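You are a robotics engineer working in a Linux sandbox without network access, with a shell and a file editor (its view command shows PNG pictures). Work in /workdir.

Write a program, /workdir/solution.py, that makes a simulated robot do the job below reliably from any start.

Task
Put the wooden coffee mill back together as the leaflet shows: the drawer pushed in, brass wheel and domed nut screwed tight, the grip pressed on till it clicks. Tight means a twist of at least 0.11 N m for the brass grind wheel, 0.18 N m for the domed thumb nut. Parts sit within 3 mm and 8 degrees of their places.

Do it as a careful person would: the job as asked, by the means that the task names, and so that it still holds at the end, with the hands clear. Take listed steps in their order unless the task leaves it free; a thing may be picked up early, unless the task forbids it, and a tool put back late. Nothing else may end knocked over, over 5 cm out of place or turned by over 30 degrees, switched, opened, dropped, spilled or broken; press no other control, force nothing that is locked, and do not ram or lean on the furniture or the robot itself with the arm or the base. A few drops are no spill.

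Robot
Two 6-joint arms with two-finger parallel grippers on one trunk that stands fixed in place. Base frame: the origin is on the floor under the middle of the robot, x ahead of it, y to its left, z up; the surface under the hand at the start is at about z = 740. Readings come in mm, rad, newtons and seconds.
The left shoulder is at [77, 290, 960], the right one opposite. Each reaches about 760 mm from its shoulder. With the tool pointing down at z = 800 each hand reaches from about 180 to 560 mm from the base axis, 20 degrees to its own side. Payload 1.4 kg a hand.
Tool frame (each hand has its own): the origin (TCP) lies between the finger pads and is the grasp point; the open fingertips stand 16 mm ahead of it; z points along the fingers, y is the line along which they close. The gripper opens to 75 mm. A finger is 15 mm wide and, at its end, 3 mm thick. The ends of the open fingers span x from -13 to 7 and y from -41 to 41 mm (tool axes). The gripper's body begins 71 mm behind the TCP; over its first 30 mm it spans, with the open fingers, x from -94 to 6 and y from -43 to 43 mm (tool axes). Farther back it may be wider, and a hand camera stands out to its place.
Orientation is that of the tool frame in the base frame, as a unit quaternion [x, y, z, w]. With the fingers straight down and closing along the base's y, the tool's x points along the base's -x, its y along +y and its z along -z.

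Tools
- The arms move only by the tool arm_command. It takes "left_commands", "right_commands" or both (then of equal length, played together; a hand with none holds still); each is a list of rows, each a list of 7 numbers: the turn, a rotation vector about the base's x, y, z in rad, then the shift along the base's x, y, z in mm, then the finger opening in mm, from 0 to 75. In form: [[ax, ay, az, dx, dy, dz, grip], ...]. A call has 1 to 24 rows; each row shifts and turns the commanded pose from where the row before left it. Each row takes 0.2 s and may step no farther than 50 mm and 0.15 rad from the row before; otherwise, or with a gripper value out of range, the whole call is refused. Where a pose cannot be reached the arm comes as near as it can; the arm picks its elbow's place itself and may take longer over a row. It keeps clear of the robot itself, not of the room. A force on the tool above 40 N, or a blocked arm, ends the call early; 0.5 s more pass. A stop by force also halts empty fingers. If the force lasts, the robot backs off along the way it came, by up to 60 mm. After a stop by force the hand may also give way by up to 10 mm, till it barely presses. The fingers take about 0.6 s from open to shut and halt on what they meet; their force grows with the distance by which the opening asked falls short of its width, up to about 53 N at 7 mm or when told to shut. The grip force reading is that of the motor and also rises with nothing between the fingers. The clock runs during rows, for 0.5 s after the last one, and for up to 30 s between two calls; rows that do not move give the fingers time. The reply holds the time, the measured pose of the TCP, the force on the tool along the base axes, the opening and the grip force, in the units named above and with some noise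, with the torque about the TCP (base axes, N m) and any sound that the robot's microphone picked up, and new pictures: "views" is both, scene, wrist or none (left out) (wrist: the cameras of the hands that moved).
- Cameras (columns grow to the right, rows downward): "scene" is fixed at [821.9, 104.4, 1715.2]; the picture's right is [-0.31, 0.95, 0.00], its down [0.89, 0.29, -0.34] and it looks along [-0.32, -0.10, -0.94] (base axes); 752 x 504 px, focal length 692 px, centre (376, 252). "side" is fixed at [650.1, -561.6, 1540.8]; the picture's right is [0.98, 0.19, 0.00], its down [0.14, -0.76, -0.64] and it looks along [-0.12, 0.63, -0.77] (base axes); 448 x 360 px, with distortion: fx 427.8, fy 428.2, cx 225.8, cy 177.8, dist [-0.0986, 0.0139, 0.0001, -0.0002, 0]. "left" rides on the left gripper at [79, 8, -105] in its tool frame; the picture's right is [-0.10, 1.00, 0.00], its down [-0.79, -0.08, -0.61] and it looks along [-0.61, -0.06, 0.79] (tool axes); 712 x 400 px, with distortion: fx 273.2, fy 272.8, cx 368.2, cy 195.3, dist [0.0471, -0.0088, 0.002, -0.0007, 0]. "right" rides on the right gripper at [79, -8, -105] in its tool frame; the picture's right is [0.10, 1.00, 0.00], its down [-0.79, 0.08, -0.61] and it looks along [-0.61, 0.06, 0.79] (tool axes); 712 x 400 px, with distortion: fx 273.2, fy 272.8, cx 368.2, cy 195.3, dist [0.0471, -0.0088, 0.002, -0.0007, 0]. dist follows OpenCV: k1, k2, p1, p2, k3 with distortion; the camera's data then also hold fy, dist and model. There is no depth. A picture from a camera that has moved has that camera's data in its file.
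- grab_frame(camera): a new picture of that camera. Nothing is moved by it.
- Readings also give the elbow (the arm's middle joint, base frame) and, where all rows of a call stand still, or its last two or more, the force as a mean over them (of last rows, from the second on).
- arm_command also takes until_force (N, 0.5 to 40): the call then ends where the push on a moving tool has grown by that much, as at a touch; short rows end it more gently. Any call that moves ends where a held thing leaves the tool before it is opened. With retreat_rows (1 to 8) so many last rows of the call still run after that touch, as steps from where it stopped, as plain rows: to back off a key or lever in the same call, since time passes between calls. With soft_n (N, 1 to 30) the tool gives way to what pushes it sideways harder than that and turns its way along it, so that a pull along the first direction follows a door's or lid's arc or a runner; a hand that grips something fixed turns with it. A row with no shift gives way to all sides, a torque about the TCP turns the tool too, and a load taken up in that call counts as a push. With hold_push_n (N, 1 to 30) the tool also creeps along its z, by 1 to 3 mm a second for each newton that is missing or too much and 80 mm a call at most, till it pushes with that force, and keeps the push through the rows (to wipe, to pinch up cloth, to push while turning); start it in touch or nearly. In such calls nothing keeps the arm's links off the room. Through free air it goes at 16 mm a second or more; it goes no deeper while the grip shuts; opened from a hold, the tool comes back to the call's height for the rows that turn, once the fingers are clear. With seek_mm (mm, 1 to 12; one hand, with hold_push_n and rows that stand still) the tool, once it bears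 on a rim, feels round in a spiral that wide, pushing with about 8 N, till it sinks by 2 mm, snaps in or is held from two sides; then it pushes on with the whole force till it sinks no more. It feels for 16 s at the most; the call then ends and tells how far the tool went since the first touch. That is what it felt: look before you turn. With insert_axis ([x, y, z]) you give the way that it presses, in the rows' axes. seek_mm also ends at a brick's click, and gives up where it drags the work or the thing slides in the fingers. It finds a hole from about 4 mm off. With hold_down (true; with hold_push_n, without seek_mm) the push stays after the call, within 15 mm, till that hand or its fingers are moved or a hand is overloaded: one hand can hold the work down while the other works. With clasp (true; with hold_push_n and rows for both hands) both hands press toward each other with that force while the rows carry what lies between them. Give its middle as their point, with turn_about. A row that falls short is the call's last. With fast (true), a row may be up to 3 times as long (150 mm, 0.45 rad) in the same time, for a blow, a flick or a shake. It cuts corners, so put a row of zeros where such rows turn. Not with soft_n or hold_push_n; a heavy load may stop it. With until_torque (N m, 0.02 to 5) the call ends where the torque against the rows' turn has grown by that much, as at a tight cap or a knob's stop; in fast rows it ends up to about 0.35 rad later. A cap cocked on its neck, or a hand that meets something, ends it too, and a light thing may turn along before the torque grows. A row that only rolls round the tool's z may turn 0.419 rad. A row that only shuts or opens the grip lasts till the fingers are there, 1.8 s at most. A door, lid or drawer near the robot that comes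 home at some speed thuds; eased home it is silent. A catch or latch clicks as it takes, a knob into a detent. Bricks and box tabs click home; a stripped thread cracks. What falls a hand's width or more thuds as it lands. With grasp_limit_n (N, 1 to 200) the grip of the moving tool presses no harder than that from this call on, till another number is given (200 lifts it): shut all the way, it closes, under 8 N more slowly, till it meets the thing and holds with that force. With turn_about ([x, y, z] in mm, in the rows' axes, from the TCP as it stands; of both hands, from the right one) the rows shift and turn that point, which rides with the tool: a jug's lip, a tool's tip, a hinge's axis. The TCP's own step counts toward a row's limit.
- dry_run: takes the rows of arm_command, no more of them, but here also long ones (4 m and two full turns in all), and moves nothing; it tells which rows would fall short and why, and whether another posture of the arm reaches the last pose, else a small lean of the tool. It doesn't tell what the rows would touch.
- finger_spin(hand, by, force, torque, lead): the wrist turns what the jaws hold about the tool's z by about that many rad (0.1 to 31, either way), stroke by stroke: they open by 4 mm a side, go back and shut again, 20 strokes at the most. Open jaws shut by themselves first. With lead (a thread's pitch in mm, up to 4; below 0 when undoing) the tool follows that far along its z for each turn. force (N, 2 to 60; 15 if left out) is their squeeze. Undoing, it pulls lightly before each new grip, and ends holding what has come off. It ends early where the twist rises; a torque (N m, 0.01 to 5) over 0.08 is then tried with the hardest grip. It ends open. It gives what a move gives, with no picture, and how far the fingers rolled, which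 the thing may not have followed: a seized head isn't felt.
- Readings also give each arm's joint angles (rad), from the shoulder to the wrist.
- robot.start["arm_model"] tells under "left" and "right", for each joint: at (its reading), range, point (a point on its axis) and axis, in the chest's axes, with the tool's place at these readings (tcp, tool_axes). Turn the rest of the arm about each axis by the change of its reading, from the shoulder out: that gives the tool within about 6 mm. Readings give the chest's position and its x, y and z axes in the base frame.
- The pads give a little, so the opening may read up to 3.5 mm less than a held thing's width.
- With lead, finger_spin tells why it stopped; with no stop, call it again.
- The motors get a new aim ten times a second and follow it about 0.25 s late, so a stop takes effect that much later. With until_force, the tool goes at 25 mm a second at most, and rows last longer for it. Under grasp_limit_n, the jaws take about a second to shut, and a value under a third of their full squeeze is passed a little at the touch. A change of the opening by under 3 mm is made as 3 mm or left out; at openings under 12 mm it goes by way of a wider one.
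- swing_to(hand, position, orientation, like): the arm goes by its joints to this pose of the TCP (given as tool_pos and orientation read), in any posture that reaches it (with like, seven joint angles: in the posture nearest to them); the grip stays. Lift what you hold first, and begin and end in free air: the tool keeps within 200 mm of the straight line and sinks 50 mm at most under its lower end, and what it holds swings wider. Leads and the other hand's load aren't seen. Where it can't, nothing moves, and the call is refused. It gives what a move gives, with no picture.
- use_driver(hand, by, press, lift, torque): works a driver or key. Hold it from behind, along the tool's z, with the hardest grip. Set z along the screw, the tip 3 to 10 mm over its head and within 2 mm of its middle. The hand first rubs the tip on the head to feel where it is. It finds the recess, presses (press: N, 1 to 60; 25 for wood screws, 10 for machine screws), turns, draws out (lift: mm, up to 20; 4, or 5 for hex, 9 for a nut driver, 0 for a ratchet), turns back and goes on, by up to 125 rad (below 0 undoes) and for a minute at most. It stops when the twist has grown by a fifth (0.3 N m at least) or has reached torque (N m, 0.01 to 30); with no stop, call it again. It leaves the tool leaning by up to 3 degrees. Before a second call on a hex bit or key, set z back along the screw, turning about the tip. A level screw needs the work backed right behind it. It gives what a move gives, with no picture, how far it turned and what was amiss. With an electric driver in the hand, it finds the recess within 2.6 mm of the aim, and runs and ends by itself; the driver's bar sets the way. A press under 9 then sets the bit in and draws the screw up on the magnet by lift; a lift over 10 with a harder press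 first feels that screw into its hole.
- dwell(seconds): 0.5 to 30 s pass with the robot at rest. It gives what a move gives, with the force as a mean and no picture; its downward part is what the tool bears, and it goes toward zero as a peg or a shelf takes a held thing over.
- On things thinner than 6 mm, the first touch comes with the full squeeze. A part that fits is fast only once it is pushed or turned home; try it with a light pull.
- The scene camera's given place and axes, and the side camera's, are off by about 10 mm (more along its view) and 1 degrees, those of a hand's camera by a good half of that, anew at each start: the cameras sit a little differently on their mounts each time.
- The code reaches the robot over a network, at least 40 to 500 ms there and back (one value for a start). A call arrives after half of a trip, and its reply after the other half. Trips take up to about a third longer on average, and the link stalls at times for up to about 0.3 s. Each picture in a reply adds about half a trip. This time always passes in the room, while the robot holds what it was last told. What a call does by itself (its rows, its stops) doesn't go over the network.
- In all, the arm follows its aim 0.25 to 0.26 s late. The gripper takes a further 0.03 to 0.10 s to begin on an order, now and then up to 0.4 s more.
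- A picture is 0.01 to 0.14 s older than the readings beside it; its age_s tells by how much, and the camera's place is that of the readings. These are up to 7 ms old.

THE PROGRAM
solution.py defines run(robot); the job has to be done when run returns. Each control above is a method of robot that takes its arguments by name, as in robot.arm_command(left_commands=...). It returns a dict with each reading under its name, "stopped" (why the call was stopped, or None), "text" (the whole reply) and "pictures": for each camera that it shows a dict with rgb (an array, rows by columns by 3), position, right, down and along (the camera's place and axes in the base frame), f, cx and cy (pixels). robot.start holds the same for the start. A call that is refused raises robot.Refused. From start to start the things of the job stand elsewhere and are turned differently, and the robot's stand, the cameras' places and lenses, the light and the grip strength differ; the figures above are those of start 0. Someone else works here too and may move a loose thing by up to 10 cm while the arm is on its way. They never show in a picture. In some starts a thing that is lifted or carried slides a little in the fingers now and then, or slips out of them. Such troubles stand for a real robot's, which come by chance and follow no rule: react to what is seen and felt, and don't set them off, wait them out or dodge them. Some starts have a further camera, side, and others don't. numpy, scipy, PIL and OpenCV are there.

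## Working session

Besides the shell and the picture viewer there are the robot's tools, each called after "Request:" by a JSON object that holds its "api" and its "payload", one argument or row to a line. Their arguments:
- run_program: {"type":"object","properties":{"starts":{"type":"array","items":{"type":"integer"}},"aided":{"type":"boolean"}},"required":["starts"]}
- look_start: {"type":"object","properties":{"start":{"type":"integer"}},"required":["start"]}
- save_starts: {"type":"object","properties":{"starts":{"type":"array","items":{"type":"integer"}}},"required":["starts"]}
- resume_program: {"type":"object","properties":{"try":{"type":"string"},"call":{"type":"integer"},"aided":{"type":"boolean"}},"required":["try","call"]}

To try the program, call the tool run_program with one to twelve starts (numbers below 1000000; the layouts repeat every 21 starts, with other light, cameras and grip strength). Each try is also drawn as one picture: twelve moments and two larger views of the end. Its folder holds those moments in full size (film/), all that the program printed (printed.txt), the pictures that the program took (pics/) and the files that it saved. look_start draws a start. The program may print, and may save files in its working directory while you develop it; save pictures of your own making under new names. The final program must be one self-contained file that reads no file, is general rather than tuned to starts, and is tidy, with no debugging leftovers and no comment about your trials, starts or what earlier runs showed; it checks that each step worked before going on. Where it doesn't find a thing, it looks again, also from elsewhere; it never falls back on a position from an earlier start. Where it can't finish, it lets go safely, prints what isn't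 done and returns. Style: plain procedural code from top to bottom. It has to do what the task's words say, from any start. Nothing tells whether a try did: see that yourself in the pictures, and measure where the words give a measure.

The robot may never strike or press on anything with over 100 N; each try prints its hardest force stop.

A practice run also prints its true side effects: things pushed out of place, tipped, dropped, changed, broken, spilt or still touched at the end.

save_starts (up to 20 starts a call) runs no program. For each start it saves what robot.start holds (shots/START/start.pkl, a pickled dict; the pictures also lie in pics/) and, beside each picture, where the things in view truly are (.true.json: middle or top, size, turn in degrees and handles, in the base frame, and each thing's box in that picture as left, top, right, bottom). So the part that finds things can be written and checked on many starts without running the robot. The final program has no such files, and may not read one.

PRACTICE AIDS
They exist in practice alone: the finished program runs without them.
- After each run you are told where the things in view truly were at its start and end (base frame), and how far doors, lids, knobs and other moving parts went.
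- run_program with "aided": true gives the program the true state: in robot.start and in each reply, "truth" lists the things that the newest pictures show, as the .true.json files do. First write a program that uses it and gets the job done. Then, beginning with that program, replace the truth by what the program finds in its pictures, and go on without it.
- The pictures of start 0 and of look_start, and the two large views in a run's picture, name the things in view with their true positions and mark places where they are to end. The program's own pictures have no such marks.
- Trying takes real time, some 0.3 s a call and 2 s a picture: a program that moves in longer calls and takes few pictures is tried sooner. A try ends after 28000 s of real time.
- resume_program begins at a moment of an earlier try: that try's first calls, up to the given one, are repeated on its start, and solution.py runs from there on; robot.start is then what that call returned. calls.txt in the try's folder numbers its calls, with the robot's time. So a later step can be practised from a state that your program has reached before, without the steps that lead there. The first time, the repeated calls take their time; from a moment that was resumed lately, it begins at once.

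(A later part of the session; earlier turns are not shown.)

```bash
cd /workdir; ls; ls dev runs
```

```text
__pycache__
dev
pics
runs
shots
solution.py
start0
v
dev:
X.pkl
X2.pkl
ba.py
crops.py
e1.py
e2.py
e3.py
geo.py
geo0.py
geo1.py
geo2.py
geo3.py
kfit.py
kfit2.py
kfit3.py
kin0.py
mk.sh
p_mesh.py
t1.py
tile.py
views.pkl
views2.pkl
x_base.py
x_col.py
zoom.py

runs:
002_start0
003_start3
004_start3
005_start3
005_start7
006_start1
006_start7
006_start8
```

```bash
cd /workdir/dev; wc -l *.py; cat x_base.py; cat x_col.py; cat e3.py; cat mk.sh
```

```text
   83 ba.py
    6 crops.py
   15 e1.py
   31 e2.py
   24 e3.py
   51 geo.py
   10 geo0.py
   18 geo1.py
   35 geo2.py
   24 geo3.py
   64 kfit.py
   17 kfit2.py
   30 kfit3.py
   37 kin0.py
  117 p_mesh.py
   13 t1.py
   14 tile.py
   94 x_base.py
   77 x_col.py
   23 zoom.py
  783 total
import numpy as np, cv2, pickle, time
from scipy.spatial.transform import Rotation as Rot
np.set_printoptions(precision=2,suppress=True,linewidth=160)
SIDE={'left':1.0,'right':-1.0}
UP=np.array([0,0,1.0])
LF=np.hypot(245,60); AF=np.arctan2(60,245)
def ik(hand,p,R):
    """canonical joints (azimuth, shoulder, elbow, wrist pitch, wrist swing, roll)"""
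    x,y,z=R[:,0],R[:,1],R[:,2]
    W=p-166.3*z-44*x-np.array([60,300*SIDE[hand],960])
    a=np.arctan2(W[1],W[0]); e=np.array([np.cos(a),np.sin(a),0]); l=np.array([-e[1],e[0],0])
    s=np.arcsin(np.clip(z@l,-1,1)); pit=np.arctan2(z@e,-z[2])
    r=W@e-20-74*np.sin(pit); h=W[2]+74*np.cos(pit)
    d=np.hypot(r,h); c=(d*d-264**2-LF**2)/(2*264*LF)
    if c>1: return None
    b=np.arccos(c)
    q2=np.arctan2(r,h)-np.arctan2(LF*np.sin(b),264+LF*np.cos(b))
    q3=b+AF
    q4=np.pi-pit-q2-q3
    x0=-(np.cos(pit)*e+np.sin(pit)*UP); y0=np.cross(z,x0)
    q6=np.arctan2(x@y0,x@x0)
    return np.array([a,q2,q3,q4,s,q6])
def fk(hand,q):
    a,q2,q3,q4,s,q6=q
    e=np.array([np.cos(a),np.sin(a),0]); l=np.array([-e[1],e[0],0])
    S=np.array([60,300*SIDE[hand],960])+20*e
    E=S+264*(np.sin(q2)*e+np.cos(q2)*UP)
    J=E+LF*(np.sin(q2+q3-AF)*e+np.cos(q2+q3-AF)*UP)
    pit=np.pi-q2-q3-q4
    u=np.sin(pit)*e-np.cos(pit)*UP
    z=np.cos(s)*u+np.sin(s)*l
    x0=-(np.cos(pit)*e+np.sin(pit)*UP); y0=np.cross(z,x0)
    x=np.cos(q6)*x0+np.sin(q6)*y0
    return J+74*u+166.3*z+44*x, np.column_stack([x,np.cross(z,x),z])
def canon(hand,j):
    g=-SIDE[hand]
    return np.array([g*j[0],j[1],j[3],j[4],-g*(j[5]-np.pi/2),g*j[6]])
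def tool(h,p,roll=0.0):
    """heading, pitch in degrees"""
    h,p=np.radians(h),np.radians(p)
    e=np.array([np.cos(h),np.sin(h),0])
    z=np.sin(p)*e-np.cos(p)*UP; x=-np.cos(p)*e-np.sin(p)*UP
    return np.column_stack([x,np.cross(z,x),z])@Rot.from_rotvec([0,0,np.radians(roll)]).as_matrix()
S={}
def meas(hand,r=None):
    r=r or S['last']
    return np.array(r[hand+'_tool_pos']),Rot.from_quat(r[hand+'_orientation']).as_matrix()
def init(robot):
    S['robot']=robot; S['last']=robot.start; S['log']=[]
    S['cmd']={h:meas(h) for h in SIDE}; S['grip']={h:min(75.0,max(0.0,robot.start[h+'_finger_gap'])) for h in SIDE}
def call(name,**kw):
    r=getattr(S['robot'],name)(**kw)
    if 'left_tool_pos' in r: S['last']=r
    if r.get('stopped'): print('STOPPED',name,r['stopped'])
    return r
def send(hand,poses,grip=None,**kw):
    if grip is not None: S['grip'][hand]=grip
    p0,R0=S['cmd'][hand]; rows=[]
    for p,R in poses:
        rows.append([*map(float,Rot.from_matrix(R@R0.T).as_rotvec()),*map(float,p-p0),float(S['grip'][hand])]); p0,R0=p,R
    S['cmd'][hand]=(p0,R0)
    for i in range(0,len(rows),24):
        r=call('arm_command',**{hand+'_commands':rows[i:i+24]},**kw)
        if r['stopped']: S['cmd'][hand]=meas(hand); break
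    return r
def line(hand,p,R=None,step=30,turn=0.12,**kw):
    p0,R0=S['cmd'][hand]; R=R0 if R is None else R; p=np.array(p,float)
    w=Rot.from_matrix(R@R0.T).as_rotvec()
    n=int(max(1,np.ceil(np.linalg.norm(p-p0)/step),np.ceil(np.linalg.norm(w)/turn)))
    return send(hand,[(p0+(p-p0)*k/n,Rot.from_rotvec(w*k/n).as_matrix()@R0) for k in range(1,n+1)],**kw)
def joint(hand,p,R,step=35,turn=0.12,**kw):
    q0=ik(hand,*S['cmd'][hand]); q1=ik(hand,np.array(p,float),R)
    P=[fk(hand,q0+(q1-q0)*t) for t in np.linspace(0,1,201)]
    c=np.r_[0,np.cumsum([max(np.linalg.norm(b[0]-a[0])/step,Rot.from_matrix(b[1]@a[1].T).magnitude()/turn) for a,b in zip(P,P[1:])])]
    n=int(max(1,np.ceil(c[-1])))
    ts=np.interp(np.arange(1,n+1)*c[-1]/n,c,np.linspace(0,1,201))
    return send(hand,[fk(hand,q0+(q1-q0)*t) for t in ts],**kw)
def snap(cam,tag=''):
    r=S['robot'].grab_frame(camera=cam)
    rec={'tag':tag,'cam':cam,'pic':r['pictures'][cam],'truth':r.get('truth'),'read':{k:v for k,v in S['last'].items() if k not in('pictures','text','truth')}}
    S['log'].append(rec); return rec
def dump(): pickle.dump(S['log'],open('log.pkl','wb'))
def rep(hand,tag=''):
    p,R=meas(hand); c,C=S['cmd'][hand]; r=S['last']
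    print(tag,hand,'t',r['time_s'],'p',p,'err',p-c,'rot',np.degrees(Rot.from_matrix(R@C.T).as_rotvec()),'F',r[hand+'_force'],'T',r[hand+'_torque'],'gap',r[hand+'_finger_gap'],r[hand+'_grasp_force'])
def cam_to(hand,c,h,p):
    R=tool(h,p); return np.array(c,float)-R@np.array([79,8*SIDE[hand],-105]),R
def things(r):
    T={}
    for t in r['truth']['things'] if isinstance(r['truth'],dict) else r['truth']:
        n=t['name']
        if n=='leaflet' and t['centre'][1]<-400: n='leaflet2'
        T[n]=t
    return T
def fkv(hand,Q):
    a,q2,q3,q4,s,q6=[Q[...,i,None] for i in range(6)]
    o=np.zeros_like(a)
    e=np.concatenate([np.cos(a),np.sin(a),o],-1); l=np.concatenate([-np.sin(a),np.cos(a),o],-1)
    Sh=np.array([60,300*SIDE[hand],960])+20*e
    E=Sh+264*(np.sin(q2)*e+np.cos(q2)*UP)
    f=np.sin(q2+q3)*e+np.cos(q2+q3)*UP; n=-np.cos(q2+q3)*e+np.sin(q2+q3)*UP
    J=E+245*f+60*n
    pit=np.pi-q2-q3-q4
    u=np.sin(pit)*e-np.cos(pit)*UP
    z=np.cos(s)*u+np.sin(s)*l
    x0=-(np.cos(pit)*e+np.sin(pit)*UP); y0=np.cross(z,x0)
    x=np.cos(q6)*x0+np.sin(q6)*y0
    W=J+74*u
    return W+166.3*z+44*x, np.stack([x,np.cross(z,x),z],-1), (Sh,E,E+60*n+40*f,J,W,W-55*x0,J-45*x0)
def tool_spheres(hand,g):
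    L=[]
    for s in (-1,1):
        for x,y,z,r in [(-2,1.5,11,6),(-4,2,2,9),(-6,3,-12,12),(-2,6,-30,11),(-20,6,-30,12),(-4,12,-52,13),(-28,10,-52,14),(-6,14,-70,13),(-35,12,-70,14),(-62,12,-72,14)]:
            L.append([x,s*(g/2+y),z,r])
    for x in (-10,-44,-78):
        for y in (-34,0,34): L.append([x,y,-86,19])
    for z in (-110,-135,-160,-180): L.append([-44,0,z,33])
    for t in np.linspace(0,1,6): L.append([-14+(84+14)*t,8*SIDE[hand]*t,-115,9])
    L.append([84,8*SIDE[hand],-111,17])
    return np.array(L,float)
def spheres(hand,Q,g):
    p,R,(Sh,E,F,J,W,M,N)=fkv(hand,Q); T=tool_spheres(hand,g)
    C=[p[:,None]+np.einsum('nij,mj->nmi',R,T[:,:3])]; r=list(T[:,3])
    for A,B,n,rad in [(Sh,E,12,27),(F,J,9,26)]:
        t=np.linspace(0,1,n)[None,:,None]; C.append(A[:,None]*(1-t)+B[:,None]*t); r+=[rad]*n
    C.append(np.stack([E,J,M,N],1)); r+=[45,42,38,30]
    return np.concatenate(C,1),np.array(r)
def local(C,c,yaw):
    d=C-np.array(c); cs,sn=np.cos(yaw),np.sin(yaw)
    return np.stack([d[...,0]*cs+d[...,1]*sn,-d[...,0]*sn+d[...,1]*cs,d[...,2]],-1)
def sd_box(C,c,size,yaw):
    d=np.abs(local(C,c,yaw))-np.array(size)/2
    return np.linalg.norm(np.maximum(d,0),axis=-1)+np.minimum(d.max(-1),0)
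def sd_tent(C,c,yaw):
    L=local(C,[c[0],c[1],740],yaw); u,v,z=np.abs(L[...,0])-210,np.abs(L[...,1]),L[...,2]
    t=np.clip(((v-96)*-92+z*265)/(92**2+265**2),0,1)
    d=np.hypot(v-96+92*t,z-265*t); ins=((v-96)*265+z*92<0)&(z<265)
    d=np.where(ins,-d,d)
    return np.hypot(np.maximum(d,0),np.maximum(u,0))+np.minimum(np.maximum(d,u),0)
def clear(hand,Q,g,T,skip=()):
    C,r=spheres(hand,np.atleast_2d(Q),g); D=C[...,2]-740
    for n,t in T.items():
        if n in skip: continue
        c=t['centre']; yaw=np.radians(t['yaw'])
        if n.startswith('leaflet'): d=sd_tent(C,c,yaw)
        elif n=='table mill box':
            d=np.minimum(np.minimum(sd_box(C,[c[0],c[1],745],[128,128,10],yaw),sd_box(C,[c[0],c[1],783],[118,118,86],yaw)),sd_box(C,[c[0],c[1],835],[10,10,190],yaw))
        else: d=sd_box(C,c,t['size'],yaw)
        D=np.minimum(D,d)
    return (D-r).min(1)
QLO=np.array([-1.2,-1.5,0.42,-1.5,-1.5,-2.02]); QHI=np.array([1.2,2.02,3.0,1.5,1.5,2.02])
def okq(q): return q is not None and (q>QLO).all() and (q<QHI).all()
def seg_ok(hand,a,b,g,T,m):
    n=int(np.abs(b-a).max()/0.015)+2
    return clear(hand,a+(b-a)*np.linspace(0,1,n)[:,None],g,T).min()>m
RNG=np.random.default_rng(1)
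def route(hand,q1,T,m=12):
    q0=ik(hand,*S['cmd'][hand]); g=S['grip'][hand]
    m=min(m,clear(hand,q0,g,T)[0]-1,clear(hand,q1,g,T)[0]-1)
    if seg_ok(hand,q0,q1,g,T,m): return [q1]
    for k in range(600):
        sp=0.1+0.6*k/600
        a=np.clip(q0+RNG.normal(0,sp,6)*[.5,1,1,1,.5,.5]-[0,sp,0,0,0,0],QLO,QHI); b=np.clip(q1+RNG.normal(0,sp,6)*[.5,1,1,1,.5,.5]-[0,sp,0,0,0,0],QLO,QHI)
        if seg_ok(hand,q0,a,g,T,m) and seg_ok(hand,b,q1,g,T,m) and seg_ok(hand,a,b,g,T,m): return [a,b,q1]
    raise RuntimeError('no route')
def go(hand,p,R,T,m=12):
    for q in route(hand,ik(hand,np.array(p,float),R),T,m):
        P,Rq=fk(hand,q); joint(hand,P,Rq)
def all_things(robot):
    T={'leaflet':{'centre':[272,0,873],'yaw':90},'leaflet2':{'centre':[261,-620,873],'yaw':90}}
    T.update(things(robot.start)); return T
def run(robot):
    init(robot); T=all_things(robot); M=np.array(T['table mill box']['centre'][:2]+[820])
    for h in SIDE: line(h,S['cmd'][h][0]+[10,0,55])
    for h in SIDE: go(h,[380,420*SIDE[h],1030],tool(0,10),T)
    rng=np.random.default_rng(5)
    for h in SIDE:
        poses=[]
        while len(poses)<26:
            c=np.array([rng.uniform(380,640),SIDE[h]*rng.uniform(40,330),rng.uniform(830,1050)])
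            d=M-c; hd=np.degrees(np.arctan2(d[1],d[0]))+rng.uniform(-25,25)
            p=np.degrees(np.arctan2(np.hypot(d[0],d[1]),-d[2]))-38+rng.uniform(0,25)
            if not -5<p<55: continue
            P,R=cam_to(h,c,hd,p); R=R@Rot.from_rotvec([0,0,rng.uniform(-.25,.25)]).as_matrix()
            q=ik(h,P,R)
            if okq(q) and clear(h,q,75,T)[0]>28: poses.append((q,P,R))
        cur=ik(h,*S['cmd'][h])
        while poses:
            k=int(np.argmin([np.abs(x[0]-cur).sum() for x in poses])); cur,P,R=poses.pop(k)
            go(h,P+[0,0,8],R,T,20); call('dwell',seconds=0.5); rec=snap(h,'cal'); rec['cmd']=S['cmd'][h]
        go(h,[480,330*SIDE[h],900],tool(0,5),T)
        for g in (75,60,45,30,15,0,75):
            line(h,S['cmd'][h][0],grip=g); call('dwell',seconds=0.5); snap(h,f'open{g}')
    snap('scene','end')
    dump()
#!/bin/bash
cd /workdir/dev; cat "$@" > ../solution.py; python3 -m py_compile ../solution.py && echo built
```

```bash
cd /workdir/dev; cat ba.py; cat kfit.py; cat kfit3.py
```

```text
from x_base import *
import sys
from scipy import sparse
from scipy.sparse.csgraph import connected_components
def KD(p):
    return np.array([[p['f'],0,p['cx']],[0,p.get('fy',p['f']),p['cy']],[0,0,1]]),np.array(p.get('dist',np.zeros(5)),float)
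def camR(p):
    R=np.column_stack([p['right'],p['down'],p['along']]); U,_,V=np.linalg.svd(R); return U@V
def skew(v):
    o=np.zeros(len(v)); return np.stack([np.stack([o,-v[:,2],v[:,1]],1),np.stack([v[:,2],o,-v[:,0]],1),np.stack([-v[:,1],v[:,0],o],1)],1)
def feats(views):
    sift=cv2.SIFT_create(2500,contrastThreshold=0.02); F=[]
    masks={}
    for h in SIDE:
        G=np.array([cv2.cvtColor(v['pic']['rgb'],cv2.COLOR_RGB2GRAY) for v in views if v['cam']==h])
        m=(np.percentile(G,80,axis=0)<130).astype(np.uint8); m[:140]=0; m[330:,150:600]=1
        masks[h]=1-cv2.dilate(m,np.ones((9,9),np.uint8))
    for v in views:
        g=cv2.cvtColor(v['pic']['rgb'],cv2.COLOR_RGB2GRAY)
        sift=cv2.SIFT_create(2500,3,0.02,10,1.6,enable_precise_upscale=True)
        k,d=sift.detectAndCompute(g,masks[v['cam']])
        pts=np.array([x.pt for x in k]); K,D=KD(v['pic'])
        d=np.sqrt(d/d.sum(1,keepdims=True))
        n=cv2.undistortPointsIter((pts+0.5)[:,None],K,D,None,None,(3,30,1e-9))[:,0]
        F.append((n,d))
    return F
def tracks(views,F):
    off=np.r_[0,np.cumsum([len(f[0]) for f in F])]; E=[]
    Rs=[camR(v['pic']) for v in views]
    for i in range(len(views)):
        for j in range(i):
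            s=F[i][1]@F[j][1].T; b=s.argmax(1); top=-np.partition(-s,1,axis=1)[:,:2]
            d=np.sqrt(np.maximum(2-2*top,0)); ok=(d[:,0]<0.75*d[:,1])&(s.argmax(0)[b]==np.arange(len(b)))
            a=np.where(ok)[0]; b=b[ok]
            if len(a)<15: continue
            M,inl=cv2.findEssentialMat(F[i][0][a],F[j][0][b],np.eye(3),cv2.USAC_MAGSAC,0.999,0.8/273)
            if M is None or inl.sum()<14: continue
            inl=inl[:,0]>0; E+=list(zip(off[i]+a[inl],off[j]+b[inl]))
    E=np.array(E); n,lab=connected_components(sparse.coo_matrix((np.ones(len(E)),(E[:,0],E[:,1])),shape=(off[-1],)*2),directed=False)
    vi=np.repeat(np.arange(len(views)),np.diff(off)); xy=np.vstack([f[0] for f in F])
    cnt=np.bincount(lab); uniq=np.bincount(np.unique(np.c_[lab,vi],axis=0)[:,0],minlength=n)
    good=(cnt>=3)&(cnt==uniq); k=good[lab]
    return vi[k],np.unique(lab[k],return_inverse=True)[1],xy[k]
def tri(C,R,vi,pi,xy):
    d=np.einsum('nij,nj->ni',R[vi],np.c_[xy,np.ones(len(xy))]); d/=np.linalg.norm(d,axis=1,keepdims=True)
    A=np.eye(3)-d[:,:,None]*d[:,None,:]; n=pi.max()+1
    H=np.zeros((n,3,3)); g=np.zeros((n,3)); np.add.at(H,pi,A); np.add.at(g,pi,np.einsum('nij,nj->ni',A,C[vi]))
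    return d,np.linalg.solve(H+1e-9*np.eye(3),g[...,None])[...,0]
def bundle(views,vi,pi,xy):
    C0=np.array([v['pic']['position'] for v in views]); R0=np.array([camR(v['pic']) for v in views]); C=C0.copy(); R=R0.copy()
    n=pi.max()+1; m=len(views); O=np.array([480,0,900.])
    d,X=tri(C,R,vi,pi,xy)
    dm=np.zeros((n,3)); np.add.at(dm,pi,d); cm=np.zeros((n,3)); np.add.at(cm,pi,C[vi]); cm/=np.bincount(pi)[:,None]; dm/=np.linalg.norm(dm,axis=1,keepdims=True)
    dep=((X-cm)*dm).sum(1); dep=np.where(dep<80,2000,np.minimum(dep,3000))
    P=np.c_[dm*dep[:,None]+cm-O,np.full(n,300.)]; P/=np.linalg.norm(P,axis=1,keepdims=True)
    for it in range(60):
        sc=max(0.5,30*0.85**it)
        T=np.linalg.svd(P[:,None,:])[2][:,1:].transpose(0,2,1)
        w=P[pi,3]/300; Y=P[pi,:3]-w[:,None]*(C[vi]-O); Z=np.einsum('nji,nj->ni',R[vi],Y)
        z=np.maximum(Z[:,2],1e-3); r=(Z[:,:2]/z[:,None]-xy)*273
        Jp=np.zeros((len(r),2,3)); Jp[:,0,0]=Jp[:,1,1]=273/z; Jp[:,:,2]=-273*Z[:,:2]/z[:,None]**2
        JY=Jp@R[vi].transpose(0,2,1)
        Jc=np.concatenate([-JY*w[:,None,None],JY@skew(Y)],2)
        Jx=np.concatenate([JY,-JY@(C[vi]-O)[:,:,None]/300],2)@T[pi]
        e=np.linalg.norm(r,axis=1); W=1/(1+(e/sc)**2)**(1 if it<40 else 2)*(Z[:,2]>1e-3)/0.3**2
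        U=np.zeros((m,6,6)); np.add.at(U,vi,np.einsum('n,nai,naj->nij',W,Jc,Jc)); gc=np.zeros((m,6)); np.add.at(gc,vi,np.einsum('n,nai,na->ni',W,Jc,r))
        V=np.zeros((n,3,3)); np.add.at(V,pi,np.einsum('n,nai,naj->nij',W,Jx,Jx)); gp=np.zeros((n,3)); np.add.at(gp,pi,np.einsum('n,nai,na->ni',W,Jx,r))
        B=np.zeros((n,m,6,3)); B[pi,vi]=np.einsum('n,nai,naj->nij',W,Jc,Jx); B=B.reshape(n,m*6,3)
        Vi=np.linalg.inv(V+np.eye(3)*(1e-4*np.trace(V,axis1=1,axis2=2)[:,None,None]*(it<45)+1))
        BV=B@Vi; from scipy.linalg import block_diag
        Hd=block_diag(*U)-BV.transpose(1,0,2).reshape(m*6,-1)@B.transpose(1,0,2).reshape(m*6,-1).T; g=gc.ravel()-np.einsum('nij,nj->i',BV,gp)
        pr=np.tile([1/10**2]*3+[1/0.06**2]*3,m); dev=np.c_[C-C0,Rot.from_matrix(R@R0.transpose(0,2,1)).as_rotvec()].ravel()
        dx=-np.linalg.solve(Hd+np.diag(pr),g+pr*dev); dp=-np.einsum('nij,nj->ni',Vi,gp+np.einsum('nij,i->nj',B,dx))
        dx=dx.reshape(m,6); C+=dx[:,:3]; R=Rot.from_rotvec(dx[:,3:]).as_matrix()@R
        dp*=np.minimum(1,0.2/np.maximum(np.linalg.norm(dp,axis=1,keepdims=True),1e-9)); P+=np.einsum('nij,nj->ni',T,dp); P/=np.linalg.norm(P,axis=1,keepdims=True)
    print('median err',np.median(e),'inl',(e<1).mean(),'per view',np.bincount(vi[e<1],minlength=m))
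    return C,R,Hd
if __name__=='__main__':
    for run in sys.argv[1:]:
        L=pickle.load(open(f'/workdir/runs/{run}/log.pkl','rb')); views=[v for v in L if v['tag']=='cal']
        t=time.time(); F=feats(views); vi,pi,xy=tracks(views,F); print(run,len(vi),pi.max(),time.time()-t)
        C,R,H=bundle(views,vi,pi,xy); print(time.time()-t)
        pickle.dump((C,R,H),open(f'/workdir/runs/{run}/ba.pkl','wb'))
from ba import *
exec(open('x_col.py').read())
from scipy.optimize import least_squares
def getdata(run):
    L=pickle.load(open(f'/workdir/runs/{run}/log.pkl','rb')); views=[v for v in L if v['tag']=='cal']
    C,R,H=pickle.load(open(f'/workdir/runs/{run}/ba.pkl','rb'))
    Q=np.array([ik(v['cam'],*meas(v['cam'],v['read'])) for v in views])
    Qj=np.array([canon(v['cam'],v['read'][v['cam']+'_joint angles']) for v in views])
    # tool pose from camera pose (4 digits)
    out={}
    for h in SIDE:
        k=[i for i,v in enumerate(views) if v['cam']==h]
        Rt=[meas(h,views[i]['read'])[1].T@camR(views[i]['pic']) for i in k]; Rm=Rot.from_matrix(Rt).mean().as_matrix()
        t=np.mean([meas(h,views[i]['read'])[1].T@(views[i]['pic']['position']-meas(h,views[i]['read'])[0]) for i in k],0)
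        out[h]=(np.array(k),t,Rm)
        for i in k:
            Rt=camR(views[i]['pic'])@Rm.T; Q[i]=ik(h,views[i]['pic']['position']-Rt@t,Rt)
    Qc=np.array([ik(v['cam'],*v['cmd']) for v in views])
    return views,Q,Qc,C,R,H,out
def grav(h,Q):
    def U(Q):
        p,R,(Sh,E,F,J,W,M,N)=fkv(h,Q)
        return 9.81e-3*(1.47*(Sh+E)[:,2]/2+0.98*(0.5*F+0.5*J)[:,2]+0.47*(J+W)[:,2]/2+0.4*(W+35*R[:,:,2])[:,2]+0.7*(W+85*R[:,:,2]+5*R[:,:,0])[:,2])
    return -np.stack([(U(Q+1e-4*np.eye(6)[j])-U(Q-1e-4*np.eye(6)[j]))/2e-4 for j in range(6)],1)
def fit(run,use,verbose=False):
    views,Q,Qc,C,R,H,out=getdata(run); m=len(views)
    w,V=np.linalg.eigh(H); Lh=(V*np.sqrt(np.maximum(w,0))).T
    Hs=np.linalg.inv(np.linalg.inv(H+np.diag(np.tile([1/1.5**2]*3+[1/.01**2]*3,m)))+np.diag(np.tile([.1**2]*3+[.0004**2]*3,m))); Lh=np.linalg.cholesky(Hs).T
    G={h:grav(h,Q[out[h][0]]) for h in SIDE}
    names=[('off',6,0.05),('mt',3,8),('mr',3,0.015),('sag',6,0.01),('bl',6,0.01),('fr',6,1.0),('base',3,25),('baser',2,.04),('scale',6,0.02),('dh',3,6)]
    names=[x for x in names if x[0] in use+['off','mt','mr']]
    sig=np.concatenate([[s]*n for _,n,s in names]*2); N=len(sig)//2
    def unpack(x):
        o={};i=0
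        for nm,n,_ in names: o[nm]=x[i:i+n]; i+=n
        return o
    def model(x):
        Cm=np.zeros((m,3)); Rm=np.zeros((m,3,3))
        for ih,h in enumerate(SIDE):
            P=unpack(x[ih*N:ih*N+N]); k,t,Rc=out[h]; q=Q[k]+P['off']
            if 'sag' in P: q=q+P['sag']*G[h]
            if 'bl' in P: q=q+P['bl']*np.tanh(G[h]/0.05)
            if 'fr' in P: q=q+P['fr']*(Qc[k]-Q[k]-np.mean(Qc[k]-Q[k],0))
            if 'scale' in P: q=q+P['scale']*(Q[k]-Q[k].mean(0))
            p,Rt,(Sh,E,F,J,W,M,_)=fkv(h,q)
            if 'dh' in P: p=p+P['dh'][0]*(E-Sh)/264+P['dh'][1]*(J-E)/252+P['dh'][2]*(W-J)/74
            if 'baser' in P:
                B=Rot.from_rotvec([*P['baser'],0]).as_matrix(); b=np.array([60,300*SIDE[h],920]); p=(p-b)@B.T+b; Rt=B@Rt
            if 'base' in P: p=p+P['base']
            Cm[k]=p+Rt@(t+P['mt']); Rm[k]=Rt@Rot.from_rotvec(P['mr']).as_matrix()@Rc
        return Cm,Rm
    def dev(x):
        Cm,Rm=model(x[7:]); Gm=Rot.from_rotvec(x[3:6]).as_matrix(); O=np.array([480,0,900])
        return np.c_[(Cm-O)@Gm.T+x[:3]-(C-O)*(1+x[6]),Rot.from_matrix(Gm@Rm@R.transpose(0,2,1)).as_rotvec()]
    s=least_squares(lambda x:np.r_[Lh@dev(x).ravel(),x[7:]/sig,x[:7]*1e-3],np.zeros(7+2*N),x_scale=np.r_[1,1,1,.01,.01,.01,.01,sig])
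    d=dev(s.x); print(run,use,'cost %.0f'%(2*s.cost),'rms mm',np.sqrt((d[:,:3]**2).mean(0)),'deg',np.degrees(np.sqrt((d[:,3:]**2).mean(0))))
    if verbose:
        for ih,h in enumerate(SIDE):
            P=unpack(s.x[7+ih*N:7+ih*N+N]); print('  ',h,{k:(np.round(np.degrees(v),2) if k in('off','mr','sag','bl','baser') else np.round(v,3)).tolist() for k,v in P.items()})
    return s.x,d,model(s.x[7:]),dev
if __name__=='__main__':
    for run in sys.argv[1:]:
        for use in ([],['sag'],['sag','bl'],['sag','fr'],['sag','scale'],['sag','base','baser'],['sag','dh']):
            fit(run,use,verbose=use in([],['sag'],['sag','bl']))
from kfit import *
V=pickle.load(open('views2.pkl','rb'))
NAMES=[('off',6,0.05),('mt',3,8),('mr',3,0.015),('sag',6,0.01),('bl',6,0.01),('fr',6,1.0),('base',3,25),('baser',2,.04),('scale',6,0.02),('dh',3,6),('bsag',1,.01),('skew',10,.02)]
def fit3(run,h,use,verbose=False):
    views,Q,Qc,_,_,H,out=DATA[run]; k,t,Rc=out[h]; C=np.array([V[run][i]['C'] for i in k]); R=np.array([V[run][i]['R'] for i in k]); G=grav(h,Q[k])
    names=[x for x in NAMES if x[0] in use+['off','mt','mr']]; sig=np.concatenate([[s]*n for _,n,s in names])
    def unpack(x):
        o={};i=0
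        for nm,n,_ in names: o[nm]=x[i:i+n]; i+=n
        return o
    def dev(x):
        P=unpack(x); q=Q[k]+P['off']
        if 'sag' in P: q=q+P['sag']*G
        if 'bl' in P: q=q+P['bl']*np.tanh(G/0.05)
        if 'fr' in P: q=q+P['fr']*(Qc[k]-Q[k]-np.mean(Qc[k]-Q[k],0))
        if 'scale' in P: q=q+P['scale']*(Q[k]-Q[k].mean(0))
        p,Rt,(Sh,E,F,J,W,M,_)=fkv(h,q); b=np.array([60,300*SIDE[h],920])
        if 'dh' in P: p=p+P['dh'][0]*(E-Sh)/264+P['dh'][1]*(J-E)/252+P['dh'][2]*(W-J)/74
        if 'baser' in P:
            B=Rot.from_rotvec([*P['baser'],0]).as_matrix(); p=(p-b)@B.T+b; Rt=B@Rt
        if 'base' in P: p=p+P['base']
        return np.c_[p+Rt@(t+P['mt'])-C,Rot.from_matrix(Rt@Rot.from_rotvec(P['mr']).as_matrix()@Rc@R.transpose(0,2,1)).as_rotvec()]
    s=least_squares(lambda x:np.r_[(dev(x)/[.3,.3,.3,.0007,.0007,.0007]).ravel(),x/sig],np.zeros(len(sig)),x_scale=sig); d=dev(s.x)
    print(run,h,use,'cost %.0f'%(2*s.cost),'mm',np.sqrt((d[:,:3]**2).mean(0)),'deg',np.degrees(np.sqrt((d[:,3:]**2).mean(0))))
    if verbose: print('     ',{k:(np.round(np.degrees(v),2) if k in('off','mr','sag','bl','baser') else np.round(v,2)).tolist() for k,v in unpack(s.x).items()})
DATA={r:getdata(r) for r in V}
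if __name__=='__main__':
  for run in V:
    for h in SIDE:
        fit3(run,h,['sag','fr']); fit3(run,h,['sag','fr','base','baser'],True)
```

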